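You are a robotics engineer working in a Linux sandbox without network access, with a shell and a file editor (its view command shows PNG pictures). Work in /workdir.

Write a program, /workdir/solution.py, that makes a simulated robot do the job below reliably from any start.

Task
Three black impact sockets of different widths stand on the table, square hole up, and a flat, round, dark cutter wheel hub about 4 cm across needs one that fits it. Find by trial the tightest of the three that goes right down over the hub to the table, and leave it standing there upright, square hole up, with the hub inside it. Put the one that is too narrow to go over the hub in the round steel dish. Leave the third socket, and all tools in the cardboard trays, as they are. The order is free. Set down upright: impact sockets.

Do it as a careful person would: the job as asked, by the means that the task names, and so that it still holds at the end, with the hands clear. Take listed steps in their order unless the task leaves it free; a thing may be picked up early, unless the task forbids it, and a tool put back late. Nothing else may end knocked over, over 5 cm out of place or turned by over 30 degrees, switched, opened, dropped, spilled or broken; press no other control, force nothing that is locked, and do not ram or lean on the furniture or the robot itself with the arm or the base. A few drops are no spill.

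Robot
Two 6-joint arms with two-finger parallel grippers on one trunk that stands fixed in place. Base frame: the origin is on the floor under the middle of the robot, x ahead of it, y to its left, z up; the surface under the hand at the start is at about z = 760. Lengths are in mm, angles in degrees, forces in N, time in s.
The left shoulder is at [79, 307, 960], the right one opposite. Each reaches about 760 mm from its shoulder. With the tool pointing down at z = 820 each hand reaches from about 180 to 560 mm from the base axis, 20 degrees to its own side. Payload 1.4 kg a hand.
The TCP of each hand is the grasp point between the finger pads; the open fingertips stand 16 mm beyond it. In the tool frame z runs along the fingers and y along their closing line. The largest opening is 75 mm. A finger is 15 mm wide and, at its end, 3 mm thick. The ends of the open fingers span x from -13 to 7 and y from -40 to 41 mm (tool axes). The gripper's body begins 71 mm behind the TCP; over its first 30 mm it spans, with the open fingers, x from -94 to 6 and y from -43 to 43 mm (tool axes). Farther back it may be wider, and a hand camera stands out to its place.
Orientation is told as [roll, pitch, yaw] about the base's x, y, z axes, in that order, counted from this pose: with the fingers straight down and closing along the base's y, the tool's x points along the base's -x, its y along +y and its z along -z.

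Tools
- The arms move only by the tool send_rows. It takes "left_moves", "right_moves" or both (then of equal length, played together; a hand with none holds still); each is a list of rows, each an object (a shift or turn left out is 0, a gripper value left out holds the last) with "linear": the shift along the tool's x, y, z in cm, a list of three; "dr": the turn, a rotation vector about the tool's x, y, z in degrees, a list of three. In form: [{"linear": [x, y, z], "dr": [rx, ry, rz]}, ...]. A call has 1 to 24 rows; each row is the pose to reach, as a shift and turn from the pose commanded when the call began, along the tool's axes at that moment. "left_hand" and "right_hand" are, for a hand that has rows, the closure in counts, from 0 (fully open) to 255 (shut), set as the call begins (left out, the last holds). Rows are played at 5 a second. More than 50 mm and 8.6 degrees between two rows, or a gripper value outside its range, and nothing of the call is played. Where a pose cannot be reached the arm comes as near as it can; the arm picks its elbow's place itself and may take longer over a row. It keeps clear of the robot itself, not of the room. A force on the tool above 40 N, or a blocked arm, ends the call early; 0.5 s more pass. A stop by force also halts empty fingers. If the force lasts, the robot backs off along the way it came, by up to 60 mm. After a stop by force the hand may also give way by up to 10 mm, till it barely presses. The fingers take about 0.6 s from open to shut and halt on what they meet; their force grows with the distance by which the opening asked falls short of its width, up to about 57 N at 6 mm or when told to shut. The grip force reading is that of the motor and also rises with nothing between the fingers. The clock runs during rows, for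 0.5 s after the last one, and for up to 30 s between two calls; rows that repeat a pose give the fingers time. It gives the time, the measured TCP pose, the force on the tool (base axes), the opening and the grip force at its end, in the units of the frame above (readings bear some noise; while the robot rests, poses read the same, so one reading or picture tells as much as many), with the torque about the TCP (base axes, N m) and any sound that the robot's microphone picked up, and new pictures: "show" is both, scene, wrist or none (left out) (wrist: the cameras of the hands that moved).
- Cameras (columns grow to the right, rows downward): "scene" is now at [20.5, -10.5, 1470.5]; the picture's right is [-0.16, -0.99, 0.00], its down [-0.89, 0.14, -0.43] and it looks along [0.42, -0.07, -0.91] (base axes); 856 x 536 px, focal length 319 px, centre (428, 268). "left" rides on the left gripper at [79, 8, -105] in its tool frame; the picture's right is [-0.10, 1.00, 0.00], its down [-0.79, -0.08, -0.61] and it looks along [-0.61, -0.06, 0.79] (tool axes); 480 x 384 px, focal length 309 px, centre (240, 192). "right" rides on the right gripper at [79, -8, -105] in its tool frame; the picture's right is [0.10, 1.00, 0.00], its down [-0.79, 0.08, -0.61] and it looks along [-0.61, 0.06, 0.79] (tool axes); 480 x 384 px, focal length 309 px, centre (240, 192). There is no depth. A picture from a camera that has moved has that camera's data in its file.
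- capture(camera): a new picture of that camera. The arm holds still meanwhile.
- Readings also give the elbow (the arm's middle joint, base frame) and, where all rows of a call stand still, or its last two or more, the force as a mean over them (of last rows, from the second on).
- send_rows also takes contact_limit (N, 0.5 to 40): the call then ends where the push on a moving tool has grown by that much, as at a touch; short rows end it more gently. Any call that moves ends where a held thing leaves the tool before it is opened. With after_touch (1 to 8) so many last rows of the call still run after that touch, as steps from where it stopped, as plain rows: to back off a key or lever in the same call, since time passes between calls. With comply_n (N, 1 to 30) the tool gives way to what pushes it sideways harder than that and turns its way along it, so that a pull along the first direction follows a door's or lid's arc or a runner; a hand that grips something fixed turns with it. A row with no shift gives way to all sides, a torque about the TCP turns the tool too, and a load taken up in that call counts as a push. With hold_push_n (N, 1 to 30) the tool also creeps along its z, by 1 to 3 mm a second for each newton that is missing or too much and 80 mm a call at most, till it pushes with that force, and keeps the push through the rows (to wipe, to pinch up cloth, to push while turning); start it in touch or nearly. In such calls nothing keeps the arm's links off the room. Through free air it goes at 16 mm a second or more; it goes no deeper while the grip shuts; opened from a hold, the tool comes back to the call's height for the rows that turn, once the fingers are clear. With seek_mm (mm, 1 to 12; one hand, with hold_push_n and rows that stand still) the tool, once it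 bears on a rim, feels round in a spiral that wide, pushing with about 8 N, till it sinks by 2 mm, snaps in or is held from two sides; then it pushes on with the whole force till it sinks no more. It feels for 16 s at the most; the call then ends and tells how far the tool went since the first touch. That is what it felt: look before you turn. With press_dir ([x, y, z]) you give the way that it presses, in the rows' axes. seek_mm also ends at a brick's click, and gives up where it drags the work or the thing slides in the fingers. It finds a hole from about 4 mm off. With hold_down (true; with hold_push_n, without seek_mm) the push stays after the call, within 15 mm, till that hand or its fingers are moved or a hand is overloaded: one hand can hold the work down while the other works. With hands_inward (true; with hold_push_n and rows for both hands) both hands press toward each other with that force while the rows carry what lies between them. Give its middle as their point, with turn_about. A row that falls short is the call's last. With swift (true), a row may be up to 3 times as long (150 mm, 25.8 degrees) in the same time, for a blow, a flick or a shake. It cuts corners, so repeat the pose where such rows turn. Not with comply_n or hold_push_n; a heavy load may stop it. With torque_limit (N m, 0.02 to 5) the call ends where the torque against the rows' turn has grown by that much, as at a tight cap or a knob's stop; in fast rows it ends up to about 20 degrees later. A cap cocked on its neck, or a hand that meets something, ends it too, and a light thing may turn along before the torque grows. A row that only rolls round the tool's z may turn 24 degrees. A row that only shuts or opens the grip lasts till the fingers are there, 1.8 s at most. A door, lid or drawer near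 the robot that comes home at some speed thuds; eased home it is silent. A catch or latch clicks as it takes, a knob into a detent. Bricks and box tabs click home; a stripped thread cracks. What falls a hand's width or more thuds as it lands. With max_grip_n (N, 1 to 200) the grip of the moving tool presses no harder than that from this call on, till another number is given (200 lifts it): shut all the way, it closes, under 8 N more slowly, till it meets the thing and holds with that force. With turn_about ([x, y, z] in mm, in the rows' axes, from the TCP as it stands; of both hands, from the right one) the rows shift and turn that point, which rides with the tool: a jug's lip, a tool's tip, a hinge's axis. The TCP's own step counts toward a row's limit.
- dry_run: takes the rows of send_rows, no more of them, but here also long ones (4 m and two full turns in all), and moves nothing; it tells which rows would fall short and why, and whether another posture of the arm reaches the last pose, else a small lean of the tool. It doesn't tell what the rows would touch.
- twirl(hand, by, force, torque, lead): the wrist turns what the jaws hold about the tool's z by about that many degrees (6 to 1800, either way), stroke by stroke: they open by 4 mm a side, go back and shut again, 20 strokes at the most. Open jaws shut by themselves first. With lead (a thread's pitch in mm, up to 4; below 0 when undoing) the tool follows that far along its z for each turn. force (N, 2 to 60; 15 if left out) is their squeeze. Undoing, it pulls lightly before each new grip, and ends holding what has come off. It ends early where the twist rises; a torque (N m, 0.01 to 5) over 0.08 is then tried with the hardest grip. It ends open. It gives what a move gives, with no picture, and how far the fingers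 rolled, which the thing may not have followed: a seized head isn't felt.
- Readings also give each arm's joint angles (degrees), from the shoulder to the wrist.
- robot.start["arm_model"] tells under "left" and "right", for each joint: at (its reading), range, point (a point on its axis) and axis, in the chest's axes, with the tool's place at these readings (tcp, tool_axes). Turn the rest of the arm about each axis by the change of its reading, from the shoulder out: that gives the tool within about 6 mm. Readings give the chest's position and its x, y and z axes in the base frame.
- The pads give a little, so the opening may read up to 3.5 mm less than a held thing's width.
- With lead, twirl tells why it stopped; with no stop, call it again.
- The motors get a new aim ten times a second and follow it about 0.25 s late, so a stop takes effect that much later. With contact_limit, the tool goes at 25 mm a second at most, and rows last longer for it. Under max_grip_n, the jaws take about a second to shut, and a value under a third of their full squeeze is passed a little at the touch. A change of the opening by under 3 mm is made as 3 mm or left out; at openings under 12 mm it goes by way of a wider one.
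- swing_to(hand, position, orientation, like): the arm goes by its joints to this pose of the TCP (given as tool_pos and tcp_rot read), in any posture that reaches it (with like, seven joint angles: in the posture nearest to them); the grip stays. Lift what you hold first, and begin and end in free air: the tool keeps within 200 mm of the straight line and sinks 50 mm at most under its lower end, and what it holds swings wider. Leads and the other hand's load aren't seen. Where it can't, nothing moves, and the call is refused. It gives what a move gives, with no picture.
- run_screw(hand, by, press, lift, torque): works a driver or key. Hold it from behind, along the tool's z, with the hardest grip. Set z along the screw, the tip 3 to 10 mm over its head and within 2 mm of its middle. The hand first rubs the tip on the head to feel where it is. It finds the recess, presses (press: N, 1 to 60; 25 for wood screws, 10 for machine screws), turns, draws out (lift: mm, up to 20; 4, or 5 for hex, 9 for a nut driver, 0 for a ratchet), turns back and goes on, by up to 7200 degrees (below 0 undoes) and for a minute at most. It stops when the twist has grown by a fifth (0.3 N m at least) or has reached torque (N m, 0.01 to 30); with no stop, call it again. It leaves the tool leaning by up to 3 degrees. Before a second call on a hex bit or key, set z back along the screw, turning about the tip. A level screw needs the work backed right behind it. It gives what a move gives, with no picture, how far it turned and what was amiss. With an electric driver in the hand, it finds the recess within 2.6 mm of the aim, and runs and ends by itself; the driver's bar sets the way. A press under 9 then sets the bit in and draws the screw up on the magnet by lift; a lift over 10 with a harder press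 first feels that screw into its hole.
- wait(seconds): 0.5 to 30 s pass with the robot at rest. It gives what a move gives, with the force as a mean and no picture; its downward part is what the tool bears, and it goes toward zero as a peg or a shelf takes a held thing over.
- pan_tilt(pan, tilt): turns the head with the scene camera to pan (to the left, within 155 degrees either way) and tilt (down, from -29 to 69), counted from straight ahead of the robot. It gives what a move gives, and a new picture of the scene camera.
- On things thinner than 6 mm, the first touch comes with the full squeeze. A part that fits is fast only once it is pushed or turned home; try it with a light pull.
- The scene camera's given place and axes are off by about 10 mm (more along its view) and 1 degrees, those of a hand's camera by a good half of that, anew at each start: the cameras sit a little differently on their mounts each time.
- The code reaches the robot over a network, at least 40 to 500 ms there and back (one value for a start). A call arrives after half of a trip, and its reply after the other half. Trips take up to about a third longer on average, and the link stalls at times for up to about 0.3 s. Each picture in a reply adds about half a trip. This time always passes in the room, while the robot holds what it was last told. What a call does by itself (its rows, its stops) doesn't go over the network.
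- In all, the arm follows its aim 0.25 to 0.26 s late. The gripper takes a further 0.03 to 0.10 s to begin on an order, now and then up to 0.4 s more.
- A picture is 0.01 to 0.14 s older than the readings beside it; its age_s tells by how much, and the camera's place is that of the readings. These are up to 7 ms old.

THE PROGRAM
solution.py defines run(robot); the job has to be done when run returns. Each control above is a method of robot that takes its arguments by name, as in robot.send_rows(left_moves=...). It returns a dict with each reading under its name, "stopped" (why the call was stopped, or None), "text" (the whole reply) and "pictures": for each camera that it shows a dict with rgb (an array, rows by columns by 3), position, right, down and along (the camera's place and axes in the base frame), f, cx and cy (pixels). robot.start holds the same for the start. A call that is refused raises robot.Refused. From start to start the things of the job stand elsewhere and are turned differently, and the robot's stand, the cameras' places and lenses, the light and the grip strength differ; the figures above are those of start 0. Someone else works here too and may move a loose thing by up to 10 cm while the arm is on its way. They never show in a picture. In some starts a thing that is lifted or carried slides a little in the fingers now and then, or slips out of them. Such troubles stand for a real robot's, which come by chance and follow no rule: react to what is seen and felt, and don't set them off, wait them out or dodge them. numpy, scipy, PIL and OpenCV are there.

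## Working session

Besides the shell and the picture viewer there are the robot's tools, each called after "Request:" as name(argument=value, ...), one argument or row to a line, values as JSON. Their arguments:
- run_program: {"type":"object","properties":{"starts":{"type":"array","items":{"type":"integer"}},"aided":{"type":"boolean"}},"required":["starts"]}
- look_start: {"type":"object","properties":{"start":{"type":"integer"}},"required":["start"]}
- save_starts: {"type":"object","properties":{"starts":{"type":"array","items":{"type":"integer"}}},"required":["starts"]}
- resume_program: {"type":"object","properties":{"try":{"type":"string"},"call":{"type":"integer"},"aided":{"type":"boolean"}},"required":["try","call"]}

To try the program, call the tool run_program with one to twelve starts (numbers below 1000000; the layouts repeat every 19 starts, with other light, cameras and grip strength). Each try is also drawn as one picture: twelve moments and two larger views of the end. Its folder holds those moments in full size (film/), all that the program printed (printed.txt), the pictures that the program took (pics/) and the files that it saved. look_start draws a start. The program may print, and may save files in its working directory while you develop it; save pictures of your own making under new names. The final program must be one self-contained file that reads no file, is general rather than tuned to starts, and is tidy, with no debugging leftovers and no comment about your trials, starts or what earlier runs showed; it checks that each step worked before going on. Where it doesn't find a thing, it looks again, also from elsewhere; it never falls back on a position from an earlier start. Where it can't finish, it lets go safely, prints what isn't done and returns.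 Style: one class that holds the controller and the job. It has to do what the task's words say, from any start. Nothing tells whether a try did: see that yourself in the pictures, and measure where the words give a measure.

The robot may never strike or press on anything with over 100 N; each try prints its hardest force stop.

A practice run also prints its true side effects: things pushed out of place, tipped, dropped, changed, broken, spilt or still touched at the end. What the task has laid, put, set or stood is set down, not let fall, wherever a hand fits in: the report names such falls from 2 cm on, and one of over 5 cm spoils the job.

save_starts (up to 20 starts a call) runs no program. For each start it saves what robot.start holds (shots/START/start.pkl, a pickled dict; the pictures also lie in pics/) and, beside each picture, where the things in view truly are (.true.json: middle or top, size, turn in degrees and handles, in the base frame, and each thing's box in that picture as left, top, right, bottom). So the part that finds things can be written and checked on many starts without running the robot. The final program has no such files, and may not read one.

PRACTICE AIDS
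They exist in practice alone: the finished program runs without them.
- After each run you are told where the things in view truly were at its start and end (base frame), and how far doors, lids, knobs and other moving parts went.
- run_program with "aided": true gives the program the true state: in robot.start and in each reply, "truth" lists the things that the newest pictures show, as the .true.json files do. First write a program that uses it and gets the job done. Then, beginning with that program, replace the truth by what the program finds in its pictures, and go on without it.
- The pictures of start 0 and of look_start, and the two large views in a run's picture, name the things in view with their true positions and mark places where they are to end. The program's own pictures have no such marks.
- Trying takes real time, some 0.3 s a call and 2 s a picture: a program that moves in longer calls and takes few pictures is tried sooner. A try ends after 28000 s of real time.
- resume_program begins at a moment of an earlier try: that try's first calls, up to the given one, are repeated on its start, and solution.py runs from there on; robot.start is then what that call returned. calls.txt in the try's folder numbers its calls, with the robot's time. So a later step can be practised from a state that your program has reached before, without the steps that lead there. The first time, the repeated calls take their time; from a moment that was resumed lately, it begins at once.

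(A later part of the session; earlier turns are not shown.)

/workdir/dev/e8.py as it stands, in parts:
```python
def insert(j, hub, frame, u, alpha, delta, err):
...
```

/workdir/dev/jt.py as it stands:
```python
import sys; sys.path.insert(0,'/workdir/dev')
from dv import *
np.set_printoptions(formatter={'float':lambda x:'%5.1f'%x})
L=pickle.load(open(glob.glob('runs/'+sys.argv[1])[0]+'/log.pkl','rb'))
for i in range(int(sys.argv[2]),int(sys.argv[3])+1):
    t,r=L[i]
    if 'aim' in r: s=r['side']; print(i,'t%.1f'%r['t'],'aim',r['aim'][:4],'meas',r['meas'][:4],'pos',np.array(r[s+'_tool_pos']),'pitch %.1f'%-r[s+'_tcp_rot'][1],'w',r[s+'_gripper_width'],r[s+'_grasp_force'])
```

Request:
run_program(
  starts=[5,8,10,12,13,14,15,16,17,18,21,27],
  aided=true,
)

```text
start 5: the program ran to its end; ended at 121 s after 147 calls; force stops 0; side effects: none; picture: runs/015_start5/film.png
truly, at the start (base frame, mm): large impact socket middle [490.0, 120.0, 788.0], turned -90.0 degrees; cutter wheel hub middle [450.0, 0.0, 767.0], turned -90.0 degrees; loose impact socket middle [510.0, -100.0, 788.0], turned -90.0 degrees; giant impact socket middle [450.0, 270.0, 802.0], turned -90.0 degrees; steel parts dish middle [460.0, -250.0, 781.0], turned -90.0 degrees; coin middle [580.0, -190.0, 761.0], turned -90.0 degrees; steel bench block middle [620.0, 300.0, 771.0], turned -90.0 degrees; lot ticket middle [630.0, -280.0, 760.0], turned -90.0 degrees
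truly, at the end (base frame, mm): large impact socket middle [456.0, 2.0, 788.0], turned -104.0 degrees; loose impact socket middle [456.0, -249.0, 802.0], turned -105.0 degrees; dish top [460.0, -250.0, 774.0], turned -90.0 degrees; giant impact socket middle [450.0, 270.0, 802.0], turned -90.0 degrees; steel flat bar middle [400.0, -570.0, 764.0], turned -90.0 degrees; steel parts dish middle [460.0, -250.0, 781.0], turned -90.0 degrees; vice jaw middle [325.0, -760.0, 830.0], slid to 0.0 (shut 0.0, open 80.0); steel bench block middle [620.0, 300.0, 771.0], turned -90.0 degrees; oily rag middle [619.0, -533.0, 761.0], its own corners [[501.0, -413.0, 761.0], [500.0, -651.0, 761.0], [733.0, -656.0, 761.0], [740.0, -416.0, 761.0]], 100% lying open; oil sprayer trigger middle [573.0, -780.0, 985.0], turned to -0.0 degrees (shut 0.0, open 20.0); lot ticket middle [630.0, -280.0, 760.0], turned -90.0 degrees; chrome socket middle [700.0, 440.0, 780.0], turned -90.0 degrees; coin middle [580.0, -190.0, 761.0], turned -90.0 degrees; flat screwdriver middle [695.0, 640.0, 776.0], turned 0.0 degrees
truly, parts that move: vice jaw slides from 0 (shut) to 80 (open) mm: 0 at the start, 0 to 0 on the way, 0 at the end; vice screw bar turns from 0 (shut) to 200 (open) degrees: 0 at the start, 0 to 0 on the way, 0 at the end; oil sprayer trigger turns from 0 (shut) to 20 (open) degrees: -0 at the start, -0 to -0 on the way, -0 at the end; pliers handle turns from 0 (shut) to 32 (open) degrees: 1.2 at the start, 1.2 to 1.2 on the way, 1.2 at the end; cash box key turns from 0 (shut) to 90 (open) degrees: 0 at the start, 0 to 0 on the way, 0 at the end
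Done: the narrowest socket is in the dish, the next stands over the hub.

start 8: the program ran to its end; ended at 76 s after 97 calls; force stops 0; side effects: socket is still touched; picture: runs/015_start8/film.png
truly, at the start (base frame, mm): large impact socket middle [690.0, 70.0, 788.0], turned -90.0 degrees; cutter wheel hub middle [650.0, -50.0, 767.0], turned -90.0 degrees; loose impact socket middle [710.0, -150.0, 788.0], turned -90.0 degrees; dish top [660.0, -300.0, 774.0], turned -90.0 degrees; giant impact socket middle [650.0, 220.0, 802.0], turned -90.0 degrees; steel parts dish middle [660.0, -300.0, 781.0], turned -90.0 degrees
truly, at the end (base frame, mm): large impact socket middle [690.0, 70.0, 788.0], turned -90.0 degrees; cutter wheel hub middle [650.0, -50.0, 767.0], turned -90.0 degrees; loose impact socket middle [695.0, -157.0, 804.0], turned -82.0 degrees; dish top [660.0, -300.0, 774.0], turned -90.0 degrees; giant impact socket middle [650.0, 220.0, 802.0], turned -90.0 degrees; coin middle [780.0, -240.0, 761.0], turned -90.0 degrees; steel parts dish middle [660.0, -300.0, 781.0], turned -90.0 degrees; lot ticket middle [830.0, -330.0, 760.0], turned -90.0 degrees; microfibre cloth middle [912.0, -82.0, 763.0], its own corners [[798.0, 36.0, 763.0], [793.0, -189.0, 763.0], [1019.0, -195.0, 763.0], [1024.0, 29.0, 764.0]], 100% lying open; rubber stamp middle [1010.0, -280.0, 799.0], turned -90.0 degrees; wire brush middle [900.0, 120.0, 780.0], turned 0.0 degrees; ink pad middle [1020.0, -410.0, 768.0], turned -90.0 degrees; steel bench block middle [820.0, 250.0, 771.0], turned -90.0 degrees; pliers handle middle [1079.0, 51.0, 764.0], turned to 1.2 degrees (shut 0.0, open 32.0); oily rag middle [819.0, -583.0,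 761.0], its own corners [[701.0, -463.0, 761.0], [700.0, -701.0, 761.0], [933.0, -706.0, 761.0], [940.0, -466.0, 761.0]], 100% lying open
truly, parts that move: vice screw bar turns from 0 (shut) to 200 (open) degrees: 0 at the start, 0 to 0 on the way, 0 at the end; pliers handle turns from 0 (shut) to 32 (open) degrees: 1.2 at the start, 1.2 to 1.2 on the way, 1.2 at the end
Starting over: the hub is not where it was
Starting over: the right arm cannot reach that far
Starting over: the right arm cannot reach that far
Starting over: the right arm cannot reach that far
Starting over: the right arm cannot reach that far
Starting over: the right arm cannot reach that far
Starting over: the right arm cannot reach that far
Starting over: the right arm cannot reach that far
Starting over: the right arm cannot reach that far
Starting over: the right arm cannot reach that far
Starting over: the right arm cannot reach that far
Starting over: the right arm cannot reach that far
Starting over: the right arm cannot reach that far
Starting over: the right arm cannot reach that far
Not done.

start 10: the program ran to its end; ended at 137 s after 147 calls; force stops 0; side effects: none; picture: runs/015_start10/film.png
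truly, at the start (base frame, mm): large impact socket middle [540.0, 70.0, 788.0], turned -90.0 degrees; cutter wheel hub middle [500.0, -50.0, 767.0], turned -90.0 degrees; loose impact socket middle [560.0, -150.0, 788.0], turned -90.0 degrees; dish top [510.0, -300.0, 774.0], turned -90.0 degrees; giant impact socket middle [500.0, 220.0, 802.0], turned -90.0 degrees; steel parts dish middle [510.0, -300.0, 781.0], turned -90.0 degrees; coin middle [630.0, -240.0, 761.0], turned -90.0 degrees; lot ticket middle [680.0, -330.0, 760.0], turned -90.0 degrees
truly, at the end (base frame, mm): large impact socket middle [508.0, -48.0, 788.0], turned -99.0 degrees; loose impact socket middle [512.0, -300.0, 802.0], turned -106.0 degrees; dish top [510.0, -300.0, 774.0], turned -90.0 degrees; giant impact socket middle [500.0, 220.0, 802.0], turned -90.0 degrees; steel parts dish middle [510.0, -300.0, 781.0], turned -90.0 degrees; steel flat bar middle [450.0, -620.0, 764.0], turned -90.0 degrees; vice jaw middle [375.0, -810.0, 830.0], slid to 0.0 (shut 0.0, open 80.0); vice screw bar middle [301.0, -810.0, 806.0], turned to 0.0 degrees (shut 0.0, open 200.0); coin middle [630.0, -240.0, 761.0], turned -90.0 degrees
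truly, parts that move: vice jaw slides from 0 (shut) to 80 (open) mm: 0 at the start, 0 to 0 on the way, 0 at the end; vice screw bar turns from 0 (shut) to 200 (open) degrees: 0 at the start, 0 to 0 on the way, 0 at the end; pliers handle turns from 0 (shut) to 32 (open) degrees: 1.2 at the start, 1.2 to 1.2 on the way, 1.2 at the end
Done: the narrowest socket is in the dish, the next stands over the hub.

start 12: the program ran to its end; ended at 142 s after 182 calls; force stops 0; side effects: none; picture: runs/015_start12/film.png
truly, at the start (base frame, mm): large impact socket middle [540.0, 120.0, 788.0], turned -90.0 degrees; cutter wheel hub middle [500.0, 0.0, 767.0], turned -90.0 degrees; loose impact socket middle [560.0, -100.0, 788.0], turned -90.0 degrees; giant impact socket middle [500.0, 270.0, 802.0], turned -90.0 degrees; steel parts dish middle [510.0, -250.0, 781.0], turned -90.0 degrees; coin middle [630.0, -190.0, 761.0], turned -90.0 degrees
truly, at the end (base frame, mm): large impact socket middle [509.0, 3.0, 788.0], turned -103.0 degrees; loose impact socket middle [516.0, -248.0, 802.0], turned -110.0 degrees; dish top [510.0, -250.0, 774.0], turned -90.0 degrees; giant impact socket middle [500.0, 270.0, 802.0], turned -90.0 degrees; steel flat bar middle [450.0, -570.0, 764.0], turned -90.0 degrees; steel parts dish middle [510.0, -250.0, 781.0], turned -90.0 degrees; vice jaw middle [375.0, -760.0, 830.0], slid to 0.0 (shut 0.0, open 80.0); vice screw bar middle [301.0, -760.0, 806.0], turned to 0.0 degrees (shut 0.0, open 200.0); oil sprayer trigger middle [623.0, -780.0, 985.0], turned to -0.0 degrees (shut 0.0, open 20.0); oily rag middle [669.0, -533.0, 761.0], its own corners [[551.0, -413.0, 761.0], [550.0,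 -651.0, 761.0], [783.0, -656.0, 761.0], [790.0, -416.0, 761.0]], 100% lying open
truly, parts that move: oil sprayer trigger turns from 0 (shut) to 20 (open) degrees: -0 at the start, -0 to -0 on the way, -0 at the end; vice jaw slides from 0 (shut) to 80 (open) mm: 0 at the start, 0 to 0 on the way, 0 at the end; vice screw bar turns from 0 (shut) to 200 (open) degrees: 0 at the start, 0 to 0 on the way, 0 at the end; pliers handle turns from 0 (shut) to 32 (open) degrees: 1.2 at the start, 1.2 to 1.2 on the way, 1.2 at the end; cash box key turns from 0 (shut) to 90 (open) degrees: 0 at the start, 0 to 0 on the way, 0 at the end
Starting over: the narrow socket is not where it was
Done: the narrowest socket is in the dish, the next stands over the hub.

start 13: the program ran to its end; ended at 157 s after 190 calls; force stops 0; side effects: none; picture: runs/015_start13/film.png
truly, at the start (base frame, mm): large impact socket middle [540.0, 220.0, 788.0], turned -90.0 degrees; cutter wheel hub middle [500.0, 100.0, 767.0], turned -90.0 degrees; loose impact socket middle [560.0, 0.0, 788.0], turned -90.0 degrees; dish top [510.0, -150.0, 774.0], turned -90.0 degrees; giant impact socket middle [500.0, 370.0, 802.0], turned -90.0 degrees; steel parts dish middle [510.0, -150.0, 781.0], turned -90.0 degrees; coin middle [630.0, -90.0, 761.0], turned -90.0 degrees
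truly, at the end (base frame, mm): large impact socket middle [515.0, 92.0, 788.0], turned -105.0 degrees; loose impact socket middle [513.0, -153.0, 802.0], turned -113.0 degrees; dish top [510.0, -150.0, 774.0], turned -90.0 degrees; giant impact socket middle [500.0, 370.0, 802.0], turned -90.0 degrees; steel flat bar middle [450.0, -470.0, 764.0], turned -90.0 degrees; vice jaw middle [375.0, -660.0, 830.0], slid to 0.0 (shut 0.0, open 80.0); vice screw bar middle [301.0, -660.0, 806.0], turned to 0.0 degrees (shut 0.0, open 200.0); oil sprayer trigger middle [623.0, -680.0, 985.0], turned to -0.0 degrees (shut 0.0, open 20.0); steel parts dish middle [510.0, -150.0, 781.0], turned -90.0 degrees; oily rag middle [669.0, -433.0, 761.0], its own corners [[551.0, -313.0, 761.0], [550.0, -551.0, 761.0], [783.0, -556.0, 761.0], [790.0, -316.0, 761.0]], 100% lying open; steel bench block middle [670.0, 400.0, 771.0], turned -90.0 degrees; oil sprayer middle [660.0, -680.0, 895.0], turned 0.0 degrees
truly, parts that move: oil sprayer trigger turns from 0 (shut) to 20 (open) degrees: -0 at the start, -0 to -0 on the way, -0 at the end; vice jaw slides from 0 (shut) to 80 (open) mm: 0 at the start, 0 to 0 on the way, 0 at the end; vice screw bar turns from 0 (shut) to 200 (open) degrees: 0 at the start, 0 to 0 on the way, 0 at the end; pliers handle turns from 0 (shut) to 32 (open) degrees: 1.2 at the start, 1.2 to 1.2 on the way, 1.2 at the end
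Starting over: the narrow socket is not where it was
Done: the narrowest socket is in the dish, the next stands over the hub.

start 14: the program ran to its end; ended at 339 s after 298 calls; force stops 0; side effects: none; picture: runs/015_start14/film.png
truly, at the start (base frame, mm): large impact socket middle [540.0, 120.0, 788.0], turned -90.0 degrees; cutter wheel hub middle [500.0, 0.0, 767.0], turned -90.0 degrees; loose impact socket middle [560.0, -100.0, 788.0], turned -90.0 degrees; dish top [510.0, -250.0, 774.0], turned -90.0 degrees; giant impact socket middle [500.0, 270.0, 802.0], turned -90.0 degrees; steel parts dish middle [510.0, -250.0, 781.0], turned -90.0 degrees; coin middle [630.0, -190.0, 761.0], turned -90.0 degrees; lot ticket middle [680.0, -280.0, 760.0], turned -90.0 degrees; steel flat bar middle [450.0, -570.0, 764.0], turned -90.0 degrees
truly, at the end (base frame, mm): large impact socket middle [508.0, 0.0, 788.0], turned -107.0 degrees; loose impact socket middle [521.0, -252.0, 802.0], turned -88.0 degrees; dish top [510.0, -250.0, 774.0], turned -90.0 degrees; giant impact socket middle [500.0, 270.0, 802.0], turned -90.0 degrees; steel flat bar middle [450.0, -570.0, 764.0], turned -90.0 degrees; vice jaw middle [375.0, -760.0, 830.0], slid to 0.0 (shut 0.0, open 80.0); vice screw bar middle [301.0, -760.0, 806.0], turned to 0.0 degrees (shut 0.0, open 200.0); oil sprayer trigger middle [623.0, -780.0, 985.0], turned to -0.0 degrees (shut 0.0, open 20.0); steel parts dish middle [510.0, -250.0, 781.0], turned -90.0 degrees; oily rag middle [669.0, -533.0, 761.0], its own corners [[551.0, -413.0, 761.0], [550.0, -651.0, 761.0], [783.0, -656.0, 761.0], [790.0, -416.0, 761.0]], 100% lying open; oil sprayer middle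 [660.0, -780.0, 895.0], turned 0.0 degrees
truly, parts that move: vice jaw slides from 0 (shut) to 80 (open) mm: 0 at the start, 0 to 0 on the way, 0 at the end; vice screw bar turns from 0 (shut) to 200 (open) degrees: 0 at the start, 0 to 0 on the way, 0 at the end; pliers handle turns from 0 (shut) to 32 (open) degrees: 1.2 at the start, 1.2 to 1.2 on the way, 1.2 at the end; cash box key turns from 0 (shut) to 90 (open) degrees: 0 at the start, 0 to 0 on the way, 0 at the end; oil sprayer trigger turns from 0 (shut) to 20 (open) degrees: -0 at the start, -0 to -0 on the way, -0 at the end
Starting over: the socket left the fingers
Starting over: stopped (right hand): the held thing left the tool; the commanded pose is now the measured one
Starting over: the dish is not where it was
Starting over: not found: dish, narrow
Starting over: not found: dish, narrow
Done: the narrowest socket is in the dish, the next stands over the hub.

start 15: the program ran to its end; ended at 83 s after 40 calls; force stops 0; side effects: none; picture: runs/015_start15/film.png
truly, at the start (base frame, mm): large impact socket middle [640.0, 170.0, 788.0], turned -90.0 degrees; cutter wheel hub middle [600.0, 50.0, 767.0], turned -90.0 degrees; loose impact socket middle [660.0, -50.0, 788.0], turned -90.0 degrees; dish top [610.0, -200.0, 774.0], turned -90.0 degrees; giant impact socket middle [600.0, 320.0, 802.0], turned -90.0 degrees; steel parts dish middle [610.0, -200.0, 781.0], turned -90.0 degrees
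truly, at the end (base frame, mm): large impact socket middle [640.0, 170.0, 788.0], turned -90.0 degrees; cutter wheel hub middle [600.0, 50.0, 767.0], turned -90.0 degrees; loose impact socket middle [697.0, 31.0, 788.0], turned -90.0 degrees; dish top [610.0, -200.0, 774.0], turned -90.0 degrees; giant impact socket middle [600.0, 320.0, 802.0], turned -90.0 degrees; steel flat bar middle [550.0, -520.0, 764.0], turned -90.0 degrees; vice screw bar middle [401.0, -710.0, 806.0], turned to 0.0 degrees (shut 0.0, open 200.0); vice jaw middle [476.0, -710.0, 830.0], slid to 0.0 (shut 0.0, open 80.0)
truly, parts that move: vice screw bar turns from 0 (shut) to 200 (open) degrees: 0 at the start, 0 to 0 on the way, 0 at the end; vice jaw slides from 0 (shut) to 80 (open) mm: 0 at the start, 0 to 0 on the way, 0 at the end
Starting over: the narrow socket is not where it was
Starting over: the narrow socket's way is out of reach
Starting over: the narrow socket's way is out of reach
Starting over: the narrow socket's way is out of reach
Starting over: the narrow socket's way is out of reach
Starting over: the narrow socket's way is out of reach
Starting over: the narrow socket's way is out of reach
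Starting over: the narrow socket's way is out of reach
Starting over: the narrow socket's way is out of reach
Starting over: the narrow socket's way is out of reach
Starting over: the narrow socket's way is out of reach
Starting over: the narrow socket's way is out of reach
Starting over: the narrow socket's way is out of reach
Starting over: the narrow socket's way is out of reach
Not done.

start 16: the program ran to its end; ended at 113 s after 145 calls; force stops 0; side effects: none; picture: runs/015_start16/film.png
truly, at the start (base frame, mm): large impact socket middle [540.0, 170.0, 788.0], turned -90.0 degrees; cutter wheel hub middle [500.0, 50.0, 767.0], turned -90.0 degrees; loose impact socket middle [560.0, -50.0, 788.0], turned -90.0 degrees; giant impact socket middle [500.0, 320.0, 802.0], turned -90.0 degrees; steel parts dish middle [510.0, -200.0, 781.0], turned -90.0 degrees; coin middle [630.0, -140.0, 761.0], turned -90.0 degrees; lot ticket middle [680.0, -230.0, 760.0], turned -90.0 degrees
truly, at the end (base frame, mm): large impact socket middle [509.0, 54.0, 788.0], turned -104.0 degrees; loose impact socket middle [511.0, -197.0, 802.0], turned -94.0 degrees; dish top [510.0, -200.0, 774.0], turned -90.0 degrees; giant impact socket middle [500.0, 320.0, 802.0], turned -90.0 degrees; steel flat bar middle [450.0, -520.0, 764.0], turned -90.0 degrees; vice jaw middle [375.0, -710.0, 830.0], slid to 0.0 (shut 0.0, open 80.0); vice screw bar middle [301.0, -710.0, 806.0], turned to 0.0 degrees (shut 0.0, open 200.0); steel parts dish middle [510.0, -200.0, 781.0], turned -90.0 degrees; oil sprayer trigger middle [623.0, -730.0, 985.0], turned to -0.0 degrees (shut 0.0, open 20.0); oily rag middle [669.0, -483.0, 761.0], its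 own corners [[551.0, -363.0, 761.0], [550.0, -601.0, 761.0], [783.0, -606.0, 761.0], [790.0, -366.0, 761.0]], 100% lying open; steel bench block middle [670.0, 350.0, 771.0], turned -90.0 degrees
truly, parts that move: vice jaw slides from 0 (shut) to 80 (open) mm: 0 at the start, 0 to 0 on the way, 0 at the end; vice screw bar turns from 0 (shut) to 200 (open) degrees: 0 at the start, 0 to 0 on the way, 0 at the end; oil sprayer trigger turns from 0 (shut) to 20 (open) degrees: -0 at the start, -0 to -0 on the way, -0 at the end; pliers handle turns from 0 (shut) to 32 (open) degrees: 1.2 at the start, 1.2 to 1.2 on the way, 1.2 at the end; cash box key turns from 0 (shut) to 90 (open) degrees: 0 at the start, 0 to 0 on the way, 0 at the end
Done: the narrowest socket is in the dish, the next stands over the hub.

start 17: the program ran to its end; ended at 122 s after 154 calls; force stops 0; side effects: none; picture: runs/015_start17/film.png
truly, at the start (base frame, mm): large impact socket middle [540.0, 70.0, 788.0], turned -90.0 degrees; cutter wheel hub middle [500.0, -50.0, 767.0], turned -90.0 degrees; loose impact socket middle [560.0, -150.0, 788.0], turned -90.0 degrees; dish top [510.0, -300.0, 774.0], turned -90.0 degrees; giant impact socket middle [500.0, 220.0, 802.0], turned -90.0 degrees; steel parts dish middle [510.0, -300.0, 781.0], turned -90.0 degrees; coin middle [630.0, -240.0, 761.0], turned -90.0 degrees; lot ticket middle [680.0, -330.0, 760.0], turned -90.0 degrees
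truly, at the end (base frame, mm): large impact socket middle [507.0, -47.0, 788.0], turned -98.0 degrees; loose impact socket middle [517.0, -297.0, 802.0], turned -107.0 degrees; dish top [510.0, -300.0, 774.0], turned -90.0 degrees; giant impact socket middle [500.0, 220.0, 802.0], turned -90.0 degrees; steel parts dish middle [510.0, -300.0, 781.0], turned -90.0 degrees; steel flat bar middle [450.0, -620.0, 764.0], turned -90.0 degrees; vice jaw middle [375.0, -810.0, 830.0], slid to 0.0 (shut 0.0, open 80.0); vice screw bar middle [301.0, -810.0, 806.0], turned to 0.0 degrees (shut 0.0, open 200.0); coin middle [630.0, -240.0, 761.0], turned -90.0 degrees
truly, parts that move: vice jaw slides from 0 (shut) to 80 (open) mm: 0 at the start, 0 to 0 on the way, 0 at the end; vice screw bar turns from 0 (shut) to 200 (open) degrees: 0 at the start, 0 to 0 on the way, 0 at the end; pliers handle turns from 0 (shut) to 32 (open) degrees: 1.2 at the start, 1.2 to 1.2 on the way, 1.2 at the end; cash box key turns from 0 (shut) to 90 (open) degrees: 0 at the start, 0 to 0 on the way, 0 at the end
Done: the narrowest socket is in the dish, the next stands over the hub.

start 18: the program ran to its end; ended at 146 s after 175 calls; force stops 0; side effects: none; picture: runs/015_start18/film.png
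truly, at the start (base frame, mm): large impact socket middle [490.0, 120.0, 788.0], turned -90.0 degrees; cutter wheel hub middle [450.0, 0.0, 767.0], turned -90.0 degrees; loose impact socket middle [510.0, -100.0, 788.0], turned -90.0 degrees; giant impact socket middle [450.0, 270.0, 802.0], turned -90.0 degrees; steel parts dish middle [460.0, -250.0, 781.0], turned -90.0 degrees; coin middle [580.0, -190.0, 761.0], turned -90.0 degrees; lot ticket middle [630.0, -280.0, 760.0], turned -90.0 degrees; steel bench block middle [620.0, 300.0, 771.0], turned -90.0 degrees
truly, at the end (base frame, mm): large impact socket middle [461.0, 3.0, 788.0], turned -102.0 degrees; loose impact socket middle [466.0, -246.0, 802.0], turned -116.0 degrees; dish top [460.0, -250.0, 774.0], turned -90.0 degrees; giant impact socket middle [450.0, 270.0, 802.0], turned -90.0 degrees; steel flat bar middle [400.0, -570.0, 764.0], turned -90.0 degrees; steel parts dish middle [460.0, -250.0, 781.0], turned -90.0 degrees; vice jaw middle [325.0, -760.0, 830.0], slid to 0.0 (shut 0.0, open 80.0); oily rag middle [619.0, -533.0, 761.0], its own corners [[501.0, -413.0, 761.0], [500.0, -651.0, 761.0], [733.0, -656.0, 761.0], [740.0, -416.0, 761.0]], 100% lying open; steel bench block middle [620.0, 300.0, 771.0], turned -90.0 degrees; lot ticket middle [630.0, -280.0, 760.0], turned -90.0 degrees; coin middle [580.0, -190.0, 761.0], turned -90.0 degrees
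truly, parts that move: pliers handle turns from 0 (shut) to 32 (open) degrees: 1.2 at the start, 1.2 to 1.2 on the way, 1.2 at the end; cash box key turns from 0 (shut) to 90 (open) degrees: 0 at the start, 0 to 0 on the way, 0 at the end; oil sprayer trigger turns from 0 (shut) to 20 (open) degrees: -0 at the start, -0 to -0 on the way, -0 at the end; vice jaw slides from 0 (shut) to 80 (open) mm: 0 at the start, 0 to 0 on the way, 0 at the end
Starting over: the narrow socket is not where it was
Done: the narrowest socket is in the dish, the next stands over the hub.

start 21: the program ran to its end; ended at 149 s after 73 calls; force stops 0; side effects: none; picture: runs/015_start21/film.png
truly, at the start (base frame, mm): large impact socket middle [690.0, 170.0, 788.0], turned -90.0 degrees; cutter wheel hub middle [650.0, 50.0, 767.0], turned -90.0 degrees; loose impact socket middle [710.0, -50.0, 788.0], turned -90.0 degrees; dish top [660.0, -200.0, 774.0], turned -90.0 degrees; giant impact socket middle [650.0, 320.0, 802.0], turned -90.0 degrees
truly, at the end (base frame, mm): large impact socket middle [690.0, 170.0, 788.0], turned -90.0 degrees; cutter wheel hub middle [650.0, 50.0, 767.0], turned -90.0 degrees; loose impact socket middle [719.0, 19.0, 788.0], turned -106.0 degrees; dish top [660.0, -200.0, 774.0], turned -90.0 degrees; giant impact socket middle [650.0, 320.0, 802.0], turned -90.0 degrees; vice screw bar middle [451.0, -710.0, 806.0], turned to 0.0 degrees (shut 0.0, open 200.0); steel flat bar middle [600.0, -520.0, 764.0], turned -90.0 degrees; vice jaw middle [525.0, -710.0, 830.0], slid to 0.0 (shut 0.0, open 80.0)
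truly, parts that move: vice jaw slides from 0 (shut) to 80 (open) mm: 0 at the start, 0 to 0 on the way, 0 at the end; vice screw bar turns from 0 (shut) to 200 (open) degrees: 0 at the start, 0 to 0 on the way, 0 at the end; pliers handle turns from 0 (shut) to 32 (open) degrees: 1.2 at the start, 1.2 to 1.2 on the way, 1.2 at the end; cash box key turns from 0 (shut) to 90 (open) degrees: 0 at the start, 0 to 0 on the way, 0 at the end
Starting over: the socket left the fingers
Starting over: the narrow socket is not where it was
Starting over: the narrow socket's way is out of reach
Starting over: the narrow socket's way is out of reach
Starting over: the narrow socket's way is out of reach
Starting over: the narrow socket's way is out of reach
Starting over: the narrow socket's way is out of reach
Starting over: the narrow socket's way is out of reach
Starting over: the narrow socket's way is out of reach
Starting over: the narrow socket's way is out of reach
Starting over: the narrow socket's way is out of reach
Starting over: the narrow socket's way is out of reach
Starting over: the narrow socket's way is out of reach
Starting over: the narrow socket's way is out of reach
Not done.

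start 27: the program ran to its end; ended at 71 s after 66 calls; force stops 0; side effects: socket is still touched; picture: runs/015_start27/film.png
truly, at the start (base frame, mm): large impact socket middle [690.0, 70.0, 788.0], turned -90.0 degrees; cutter wheel hub middle [650.0, -50.0, 767.0], turned -90.0 degrees; loose impact socket middle [710.0, -150.0, 788.0], turned -90.0 degrees; dish top [660.0, -300.0, 774.0], turned -90.0 degrees; giant impact socket middle [650.0, 220.0, 802.0], turned -90.0 degrees; steel parts dish middle [660.0, -300.0, 781.0], turned -90.0 degrees
truly, at the end (base frame, mm): large impact socket middle [690.0, 70.0, 788.0], turned -90.0 degrees; cutter wheel hub middle [650.0, -50.0, 767.0], turned -90.0 degrees; loose impact socket middle [683.0, -135.0, 821.0], turned -89.0 degrees; dish top [660.0, -300.0, 774.0], turned -90.0 degrees; giant impact socket middle [650.0, 220.0, 802.0], turned -90.0 degrees; coin middle [780.0, -240.0, 761.0], turned -90.0 degrees; steel parts dish middle [660.0, -300.0, 781.0], turned -90.0 degrees; microfibre cloth middle [912.0, -82.0, 763.0], its own corners [[798.0, 36.0, 763.0], [793.0, -189.0, 763.0], [1019.0, -195.0, 763.0], [1024.0, 29.0, 764.0]], 100% lying open; lot ticket middle [830.0, -330.0, 760.0], turned -90.0 degrees; wire brush middle [900.0, 120.0, 780.0], turned 0.0 degrees; rubber stamp middle [1010.0, -280.0, 799.0], turned -90.0 degrees; steel bench block middle [820.0, 250.0, 771.0], turned -90.0 degrees; ink pad middle [1020.0, -410.0, 768.0], turned -90.0 degrees; pliers handle middle [1079.0, 51.0, 764.0], turned to 1.2 degrees (shut 0.0, open 32.0)
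truly, parts that move: vice screw bar turns from 0 (shut) to 200 (open) degrees: 0 at the start, 0 to 0 on the way, 0 at the end; pliers handle turns from 0 (shut) to 32 (open) degrees: 1.2 at the start, 1.2 to 1.2 on the way, 1.2 at the end; cash box key turns from 0 (shut) to 90 (open) degrees: 0 at the start, 0 to 0 on the way, 0 at the end
Starting over: the hub is not under the socket
Starting over: the right arm cannot reach that far
Starting over: the right arm cannot reach that far
Starting over: the right arm cannot reach that far
Starting over: the right arm cannot reach that far
Starting over: the right arm cannot reach that far
Starting over: the right arm cannot reach that far
Starting over: the right arm cannot reach that far
Starting over: the right arm cannot reach that far
Starting over: the right arm cannot reach that far
Starting over: the right arm cannot reach that far
Starting over: the right arm cannot reach that far
Starting over: the right arm cannot reach that far
Starting over: the right arm cannot reach that far
Not done.
```

```bash
cd /workdir; for s in 8 27 15 21; do echo "=== $s"; grep -v 'cannot reach\|out of reach' runs/015_start$s/notes.txt | sed -E 's/ +/ /g' | awk '!/survey/ || c++<3' | cut -c1-170 | head -42; done
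```

```text
=== 8
 9 8.6 survey {'dish': [-5.0, -20.0, 0.0], 'wide': [3.0, -13.0, 0.0], 'middle': [-1.0, -15.0, 0.0], 'narrow': [-3.0, -18.0, 0.0], 'hub': [-3.0, -16.0, 0.0]}
 9 8.6 plan right pitch 48 [12, 22, -2]
 16 17.8 locate narrow d [ 1.1 13.7 -22.1] ax [2.9 4.8] sup 1.00 n 120 true [ 710.0 -150.0 760.0]
 19 19.8 locate narrow d [ 2.1 -3.7 -0.0] ax [0.2 0.4] sup 0.99 n 119 true [ 710.0 -150.0 760.0]
 19 19.8 plan right pitch 55 [12, 22, -2]
 21 21.5 locate narrow d [ 1.7 -4.3 -1.7] ax [0.6 0.5] sup 0.93 n 112 true [ 710.0 -150.0 760.0]
 23 22.7 locate narrow d [-0.4 -1.2 -3.4] ax [-1.7 -0.6] sup 0.95 n 114 true [ 710.0 -150.0 760.0]
 25 23.9 locate narrow d [-0.3 0.1 -2.3] ax [-1.0 -0.6] sup 0.91 n 109 true [ 710.0 -150.0 760.0]
 27 26.0 locate narrow d [4.8 0.9 6.0] ax [-1.6 -0.4] sup 0.94 n 78 true [ 710.0 -150.0 760.0]
 27 26.0 locate narrow d [-1.6 -0.4 5.4] ax [-1.7 -0.4] sup 0.94 n 78 true [ 710.0 -150.0 760.0]
 27 26.0 locate narrow d [11.3 2.2 5.4] ax [-1.6 -0.5] sup 0.94 n 78 true [ 710.0 -150.0 760.0]
 27 26.0 locate narrow d [-7.5 -1.5 3.7] ax [-2.2 -0.5] sup 0.95 n 78 true [ 710.0 -150.0 760.0]
 27 26.0 locate narrow none true [ 710.0 -150.0 760.0]
 27 26.0 inhand [ 0.9 0.2 -1.9] tilt [-2.2 -0.5] true [ 710.0 -150.0 760.0] 0 mouth [ 724.1 -149.1 747.4]
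 29 28.0 picked eye [-3.7 -3.1 1.1] bend [-3.7 -4.8 3.2] bias [ 12.0 17.2 -18.6] w 44.5
 33 30.5 inhand [ 1.7 -0.0 -1.1] tilt [-2.0 -0.5] true [ 712.0 -150.0 819.0] 2 mouth [ 732.0 -147.4 796.0]
 37 33.4 inhand [ 2.4 -0.1 -1.7] tilt [-8.0 -1.5] true [ 634.0 -128.0 761.0] 3 mouth [ 692.9 -110.6 809.7]
 37 33.4 EXC /try_on_hub/find_hub RuntimeError('the hub is not where it was')
 38 33.4 inhand [ 2.5 -0.0 -1.8] tilt [-8.1 -1.5] true [ 634.0 -128.0 761.0] 4 mouth [ 692.8 -110.6 809.7]
 57 48.2 inhand [ 4.1 -0.2 0.1] tilt [-2.3 -1.3] true [ 702.0 -151.0 760.0] 0 mouth [ 723.5 -148.0 753.5]
 59 49.9 stood False aim [ 719.0 -150.8 741.4] true {'middle': ([690.0, 70.0, 760.0], 0), 'narrow': ([701.0, -151.0, 762.0], 0)}
 62 51.5 inhand [ 4.0 -0.1 0.2] tilt [ 0.1 -0.1] true [ 692.0 -155.0 782.0] 2 mouth [ 715.7 -149.9 768.3]
 64 52.4 inhand [ 4.2 -0.0 -0.3] tilt [-2.2 -0.1] true [ 677.0 -128.0 771.0] 3 mouth [ 712.7 -121.9 775.7]
 71 57.3 locate narrow d [ 0.1 0.1 -3.4] ax [-2.1 -0.9] sup 0.93 n 76 true [ 699.0 -154.0 760.0]
 71 57.3 locate narrow d [-6.4 -1.2 -4.2] ax [-2.2 -0.9] sup 0.93 n 76 true [ 699.0 -154.0 760.0]
 71 57.3 locate narrow d [ 6.5 1.4 -3.8] ax [-2.0 -0.9] sup 0.93 n 76 true [ 699.0 -154.0 760.0]
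 71 57.3 locate narrow d [-12.6 -2.5 -6.1] ax [-2.4 -1.0] sup 0.93 n 76 true [ 699.0 -154.0 760.0]
 71 57.3 locate narrow d [12.9 2.7 -5.3] ax [-2.1 -0.9] sup 0.94 n 77 true [ 699.0 -154.0 760.0]
 71 57.3 inhand [ 7.0 -0.2 1.8] tilt [-2.1 -0.9] true [ 699.0 -154.0 760.0] 0 mouth [ 722.5 -149.3 750.4]
 73 59.3 stood False aim [ 719.0 -150.8 741.4] true {'middle': ([690.0, 70.0, 760.0], 0), 'narrow': ([700.0, -154.0, 762.0], 0)}
 76 60.9 inhand [ 6.8 -0.1 2.0] tilt [-0.4 -0.4] true [ 693.0 -156.0 789.0] 1 mouth [ 715.5 -152.4 770.1]
 78 61.9 inhand [ 6.8 -0.1 2.0] tilt [-2.8 -0.5] true [ 680.0 -127.0 784.0] 1 mouth [ 714.8 -121.8 783.5]
 94 73.7 inhand [ 7.1 -0.2 1.5] tilt [-2.0 -0.5] true [ 700.0 -156.0 760.0] 1 mouth [ 720.9 -151.5 749.6]
 96 75.4 stood False aim [ 719.0 -150.8 741.4] true {'middle': ([690.0, 70.0, 760.0], 0), 'narrow': ([700.0, -156.0, 761.0], 1)}
=== 27
 9 11.0 survey {'dish': [-14.0, -9.0, 0.0], 'wide': [-13.0, -20.0, 0.0], 'middle': [-15.0, -17.0, 0.0], 'narrow': [-15.0, -12.0, 0.0], 'hub': [-14.0, -14.0, 0.0]}
 9 11.0 plan right pitch 44 [12, 22, -1]
 16 22.0 locate narrow d [ 11.7 7.1 -24.9] ax [2.8 4.2] sup 1.00 n 120 true [ 710.0 -150.0 760.0]
 19 25.3 locate narrow d [ 2.6 -2.1 3.2] ax [0.8 0.5] sup 1.00 n 120 true [ 710.0 -150.0 760.0]
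 19 25.3 plan right pitch 55 [12, 22, -1]
 21 27.8 locate narrow d [ 1.6 -1.3 -2.3] ax [-0.0 0.5] sup 0.92 n 110 true [ 710.0 -150.0 760.0]
 23 29.9 locate narrow d [ 1.7 -2.8 -0.1] ax [-1.0 -0.4] sup 0.97 n 117 true [ 710.0 -150.0 760.0]
 25 31.8 locate narrow d [ 2.6 -0.0 1.3] ax [-0.9 -0.6] sup 0.97 n 116 true [ 710.0 -150.0 760.0]
 27 33.7 locate narrow d [ 1.6 0.2 -0.6] ax [-1.1 -0.6] sup 0.94 n 113 true [ 710.0 -150.0 760.0]
 29 36.7 inhand [-4.2 -0.3 -3.0] tilt [-0.6 -0.7] true [ 710.0 -151.0 760.0] 0 mouth [ 725.2 -149.4 747.7]
 31 39.6 picked eye [-3.0 8.1 2.8] bend [-3.3 -4.7 2.9] bias [ 29.8 12.5 -12.6] w 48.4
 35 43.1 inhand [-4.4 -0.1 -2.9] tilt [-0.3 0.2] true [ 700.0 -155.0 786.0] 1 mouth [ 726.2 -149.3 776.5]
 39 47.6 inhand [-3.0 -0.2 -4.3] tilt [-3.3 -1.3] true [ 647.0 -118.0 765.0] 1 mouth [ 666.4 -113.3 763.3]
 39 47.6 hub rel [ 1.1 -67.9 -13.0] true [ -1.4 -67.4 -8.9]
 44 52.9 inhand [-3.7 -0.2 -3.8] tilt [-6.9 -2.8] true [647.0 -48.0 805.0] 6 mouth [661.9 -45.7 793.9]
 44 52.9 hub none, true [ 0.4 3.4 31.2]
 46 54.6 inhand [-3.7 -0.2 -3.8] tilt [-6.5 -2.7] true [646.0 -48.0 799.0] 6 mouth [660.9 -47.1 787.8]
 46 54.6 hub none, true [-0.8 3.3 25.2]
 48 56.4 inhand [-3.7 -0.2 -3.8] tilt [-6.2 -2.7] true [646.0 -48.0 795.0] 6 mouth [660.8 -46.8 783.5]
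 48 56.4 hub none, true [-1.0 3.3 21.2]
 48 56.4 EXC /try_on_hub RuntimeError('the hub is not under the socket')
 49 56.4 inhand [-3.7 -0.2 -3.8] tilt [-6.2 -2.7] true [646.0 -48.0 795.0] 6 mouth [660.8 -46.8 783.5]
 55 63.5 inhand [-3.6 -0.2 -3.9] tilt [-2.0 -0.5] true [ 683.0 -135.0 792.0] 1 mouth [ 708.6 -130.1 786.8]
 56 63.5 inhand [-3.6 -0.2 -3.9] tilt [-2.0 -0.5] true [ 683.0 -135.0 792.0] 1 mouth [ 708.6 -130.1 786.8]
 57 63.5 inhand [-3.6 -0.2 -3.9] tilt [-2.0 -0.6] true [ 683.0 -135.0 792.0] 1 mouth [ 708.6 -130.1 786.8]
 58 63.5 inhand [-3.6 -0.2 -3.9] tilt [-2.0 -0.5] true [ 683.0 -135.0 793.0] 1 mouth [ 708.6 -130.1 786.8]
 59 63.5 inhand [-3.6 -0.2 -3.9] tilt [-2.0 -0.6] true [ 683.0 -135.0 793.0] 1 mouth [ 708.6 -130.1 786.8]
 60 63.5 inhand [-3.6 -0.2 -3.9] tilt [-2.0 -0.6] true [ 683.0 -135.0 793.0] 1 mouth [ 708.6 -130.1 786.8]
 61 63.5 inhand [-3.6 -0.2 -3.9] tilt [-2.0 -0.6] true [ 683.0 -135.0 793.0] 1 mouth [ 708.6 -130.1 786.8]
 62 63.5 inhand [-3.6 -0.2 -3.9] tilt [-2.0 -0.6] true [ 683.0 -135.0 793.0] 1 mouth [ 708.6 -130.1 786.8]
 63 63.5 inhand [-3.6 -0.2 -3.9] tilt [-2.0 -0.6] true [ 683.0 -135.0 793.0] 1 mouth [ 708.6 -130.1 786.8]
 64 63.5 inhand [-3.6 -0.2 -3.9] tilt [-2.0 -0.6] true [ 683.0 -135.0 793.0] 1 mouth [ 708.6 -130.1 786.8]
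 65 63.5 inhand [-3.6 -0.2 -3.9] tilt [-2.0 -0.6] true [ 683.0 -135.0 793.0] 1 mouth [ 708.6 -130.1 786.8]
 66 63.5 inhand [-3.6 -0.2 -3.9] tilt [-2.0 -0.6] true [ 683.0 -135.0 793.0] 1 mouth [ 708.6 -130.1 786.8]
=== 15
 9 8.8 survey {'dish': [-4.0, 4.0, 0.0], 'wide': [1.0, -7.0, 0.0], 'middle': [-2.0, -4.0, 0.0], 'narrow': [-3.0, 0.0, 0.0], 'hub': [-2.0, -2.0, 0.0]}
 9 8.8 plan right pitch 44 [13, 33, 11]
 17 18.7 locate narrow d [ 5.5 -0.7 -6.9] ax [ 1.5 -0.4] sup 1.00 n 120 true [660.0 -50.0 760.0]
 20 20.9 locate narrow none true [687.0 8.0 760.0]
 20 20.9 EXC /pick RuntimeError('the narrow socket is not where it was')
 28 29.1 survey {'dish': [-4.0, 4.0, 0.0], 'wide': [1.0, -7.0, 0.0], 'middle': [-2.0, -4.0, 0.0], 'narrow': [-4.0, -2.0, 0.0], 'hub': [-2.0, -2.0, 0.0]}
 29 33.8 survey {'dish': [-4.0, 4.0, 0.0], 'wide': [1.0, -7.0, 0.0], 'middle': [-2.0, -4.0, 0.0], 'narrow': [-4.0, -2.0, 0.0], 'hub': [-2.0, -2.0, 0.0]}
=== 21
 9 11.9 survey {'dish': [nan, nan, nan], 'wide': [0.0, -17.0, 0.0], 'middle': [-1.0, -13.0, 0.0], 'narrow': [-1.0, -9.0, 0.0], 'hub': [-1.0, -11.0, 0.0]}
 9 11.9 plan right pitch 58 [10, 30, 9]
 17 25.3 locate narrow d [ 5.6 9.6 -1.8] ax [-0.5 0.5] sup 1.00 n 120 true [710.0 -50.0 760.0]
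 20 28.9 locate narrow d [-0.5 -1.2 2.7] ax [1.9 0.8] sup 0.93 n 112 true [710.0 -50.0 760.0]
 20 28.9 plan right pitch 61 [20, 30, 9]
 22 31.7 locate narrow d [ 0.4 -1.9 0.1] ax [-1.3 -0.5] sup 0.95 n 114 true [710.0 -50.0 760.0]
 24 34.0 locate narrow d [ 0.8 -1.7 0.2] ax [-1.1 -0.4] sup 0.97 n 116 true [710.0 -50.0 760.0]
 26 36.2 locate narrow d [-0.3 -0.3 0.1] ax [-1.2 -0.6] sup 0.88 n 106 true [710.0 -50.0 760.0]
 28 39.4 inhand [9.0 0.3 0.2] tilt [-0.7 -0.6] true [710.0 -50.0 760.0] 0 mouth [714.9 -52.0 762.5]
 30 42.6 picked eye [-1.3 1.4 -4.3] bend [-0.8 -0.2 0.8] bias [6.0 6.3 2.2] w 44.5
 33 47.1 EXC /try_on_hub/find_hub/carry/lift/move/swing RuntimeError('the socket left the fingers')
 42 60.7 survey {'dish': [-1.0, -6.0, 0.0], 'wide': [0.0, -17.0, 0.0], 'middle': [-2.0, -13.0, 0.0], 'narrow': [-1.0, -8.0, 0.0], 'hub': [-1.0, -11.0, 0.0]}
 42 60.7 plan right pitch 58 [10, 30, 9]
 50 74.0 locate narrow d [-0.6 6.3 -2.6] ax [-0.4 -0.5] sup 1.00 n 120 true [707.0 -58.0 760.0]
 53 77.7 locate narrow none true [719.0 19.0 760.0]
 53 77.7 EXC /pick RuntimeError('the narrow socket is not where it was')
 62 90.5 survey {'dish': [-1.0, -6.0, 0.0], 'wide': [0.0, -17.0, 0.0], 'middle': [-1.0, -13.0, 0.0], 'narrow': [-1.0, -10.0, 0.0], 'hub': [-1.0, -11.0, 0.0]}
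```

```bash
cd /workdir; python dev/jt.py 015_start8 28 48; python - <<'E'
import sys; sys.path.insert(0,'/workdir/dev')
from dv import *
from scipy.spatial.transform import Rotation as Rot
L=pickle.load(open('runs/015_start8/log.pkl','rb'))
print({k:(v if k not in('pictures','truth') else '..') for k,v in L[37][1].items()})
print({k:v for k,v in L[37][1]['pictures']['right'].items() if k!='rgb'})
for i in (33,37,38): print(i,L[i][1]['pictures']['right']['position'],L[i][1]['view']['eye'])
print(L[36][1]['kw'],L[36][1]['stopped'])
E
sed -n 34,40p runs/015_start8/calls.txt | cut -c1-300
```

```text
28 t27.2 aim [ 14.3  73.6  39.3  11.0] meas [ 14.3  76.1  39.5  12.8] pos [726.5 -148.2 788.0] pitch 51.4 w 44.5 50.2
29 t28.0 aim [ 14.3  72.1  38.6   9.1] meas [ 14.3  75.7  40.0  12.7] pos [726.1 -148.6 789.4] pitch 51.5 w 44.5 50.3
30 t28.9 aim [ 14.3  75.3  31.6  15.5] meas [ 14.3  78.6  32.3  21.0] pos [721.3 -150.7 787.9] pitch 48.0 w 44.5 50.5
31 t29.7 aim [ 14.3  75.9  26.6  19.7] meas [ 14.3  81.3  25.4  27.2] pos [718.4 -150.9 789.8] pitch 46.0 w 44.1 48.1
32 t30.5 aim [ 14.3  73.7  28.4  18.4] meas [ 14.3  76.8  27.0  24.7] pos [732.5 -147.4 836.8] pitch 51.4 w 44.1 47.9
34 t31.6 aim [ 15.6  65.4  46.8   9.1] meas [ 15.5  67.9  47.8  13.3] pos [709.6 -134.7 822.0] pitch 50.8 w 44.1 48.1
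35 t32.5 aim [ 16.9  60.7  57.2   4.5] meas [ 16.3  61.0  57.8   4.1] pos [708.3 -122.6 855.1] pitch 56.7 w 44.1 48.3
36 t33.4 aim [ 18.6  57.8  65.5   3.3] meas [ 17.7  57.5  65.3   0.6] pos [689.7 -110.6 850.6] pitch 55.9 w 44.1 48.6
39 t34.6 aim [ 17.2  63.3  56.5   7.9] meas [ 17.5  64.4  58.8  11.0] pos [670.3 -115.8 791.0] pitch 45.5 w 44.1 48.0
40 t35.5 aim [ 15.6  68.0  45.3  13.1] meas [ 15.7  69.7  46.1  17.6] pos [697.4 -133.8 803.2] pitch 46.5 w 44.1 47.1
41 t36.5 aim [ 14.3  75.8  28.6  21.4] meas [ 14.4  78.7  29.8  26.7] pos [710.6 -149.9 789.7] pitch 44.6 w 44.1 47.6
42 t37.3 aim [ 14.2  76.0  31.2  17.3] meas [ 14.3  78.7  30.6  22.8] pos [721.6 -148.8 794.8] pitch 47.8 w 44.1 47.8
43 t38.1 aim [ 14.2  77.4  31.9  15.2] meas [ 14.3  78.2  32.9  19.6] pos [725.0 -148.2 792.5] pitch 49.2 w 44.1 47.7
44 t38.9 aim [ 14.2  75.7  31.8  16.2] meas [ 14.3  78.6  32.0  20.4] pos [724.8 -148.3 792.5] pitch 49.0 w 44.1 47.8
45 t39.6 aim [ 14.2  75.7  31.8  16.2] meas [ 14.3  78.5  32.0  20.4] pos [724.9 -148.2 792.9] pitch 49.0 w 44.1 47.6
46 t40.4 aim [ 14.2  75.7  31.7  16.3] meas [ 14.3  78.5  32.0  20.4] pos [724.9 -148.3 792.9] pitch 49.0 w 44.1 48.7
47 t41.2 aim [ 14.2  75.7  31.7  16.3] meas [ 14.3  78.5  32.0  20.4] pos [724.9 -148.3 792.9] pitch 49.0 w 44.1 47.7
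48 t42.0 aim [ 14.2  75.7  31.7  16.3] meas [ 14.3  78.5  32.0  20.4] pos [724.9 -148.3 792.9] pitch 49.0 w 44.1 47.4
{'stopped': None, 'taken': '', 'truth': '..', 'pictures': '..', 'call': 'capture', 'kw': {'camera': 'right'}, 'view': {'eye': array([ 575.13, -165.02,  835.95]), 'axes': array([[-0.39,  0.91, -0.11],
       [-0.18,  0.04,  0.98],
       [ 0.9 ,  0.4 ,  0.15]])}, 'held': {'name': 'narrow', 'foot': array([34.23, -0.08, 22.24]), 'axis': array([-0.81,  0.  , -0.58]), 'origin': array([ 718.98, -150.84,  741.37]), 'frame': array([[-0.55, -0.2 ,  0.81],
       [-0.11,  0.98,  0.17],
       [-0.83,  0.  , -0.56]])}, 'pose': (array([ 689.7, -110.6,  850.6]), array([[-0.45, -0.35,  0.82],
       [-0.19,  0.94,  0.29],
       [-0.87, -0.02, -0.48]]))}
{'position': array([ 565.8, -162.3,  838.9]), 'right': array([-0.37,  0.91, -0.18]), 'down': array([-0.12,  0.15,  0.98]), 'along': array([0.92, 0.39, 0.05]), 'f': 308.9, 'cx': 240.0, 'cy': 192.0, 'age_s': 0.032}
33 [ 606.7 -178.1  842.1] [ 610.03 -183.22  832.22]
37 [ 565.8 -162.3  838.9] [ 575.13 -165.02  835.95]
38 [ 560.8 -163.7  834.6] [ 575.13 -165.02  835.95]
{'hand': 'right', 'position': [676.317560600083, -99.30659611425398, 838.1706740418336], 'orientation': [-7.955469843348643, -53.00137151656656, 27.880650576335125], 'like': [18.564005023887766, 57.79630621376343, 0.0, 65.47471720334424, 3.313517334606854, 90.48555884640326, -5.589533362494447]} None
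34 31.6 s swing_to
35 32.5 s swing_to
36 33.4 s swing_to
37 33.5 s capture
38 33.7 s capture
39 34.6 s swing_to
40 35.5 s swing_to
```

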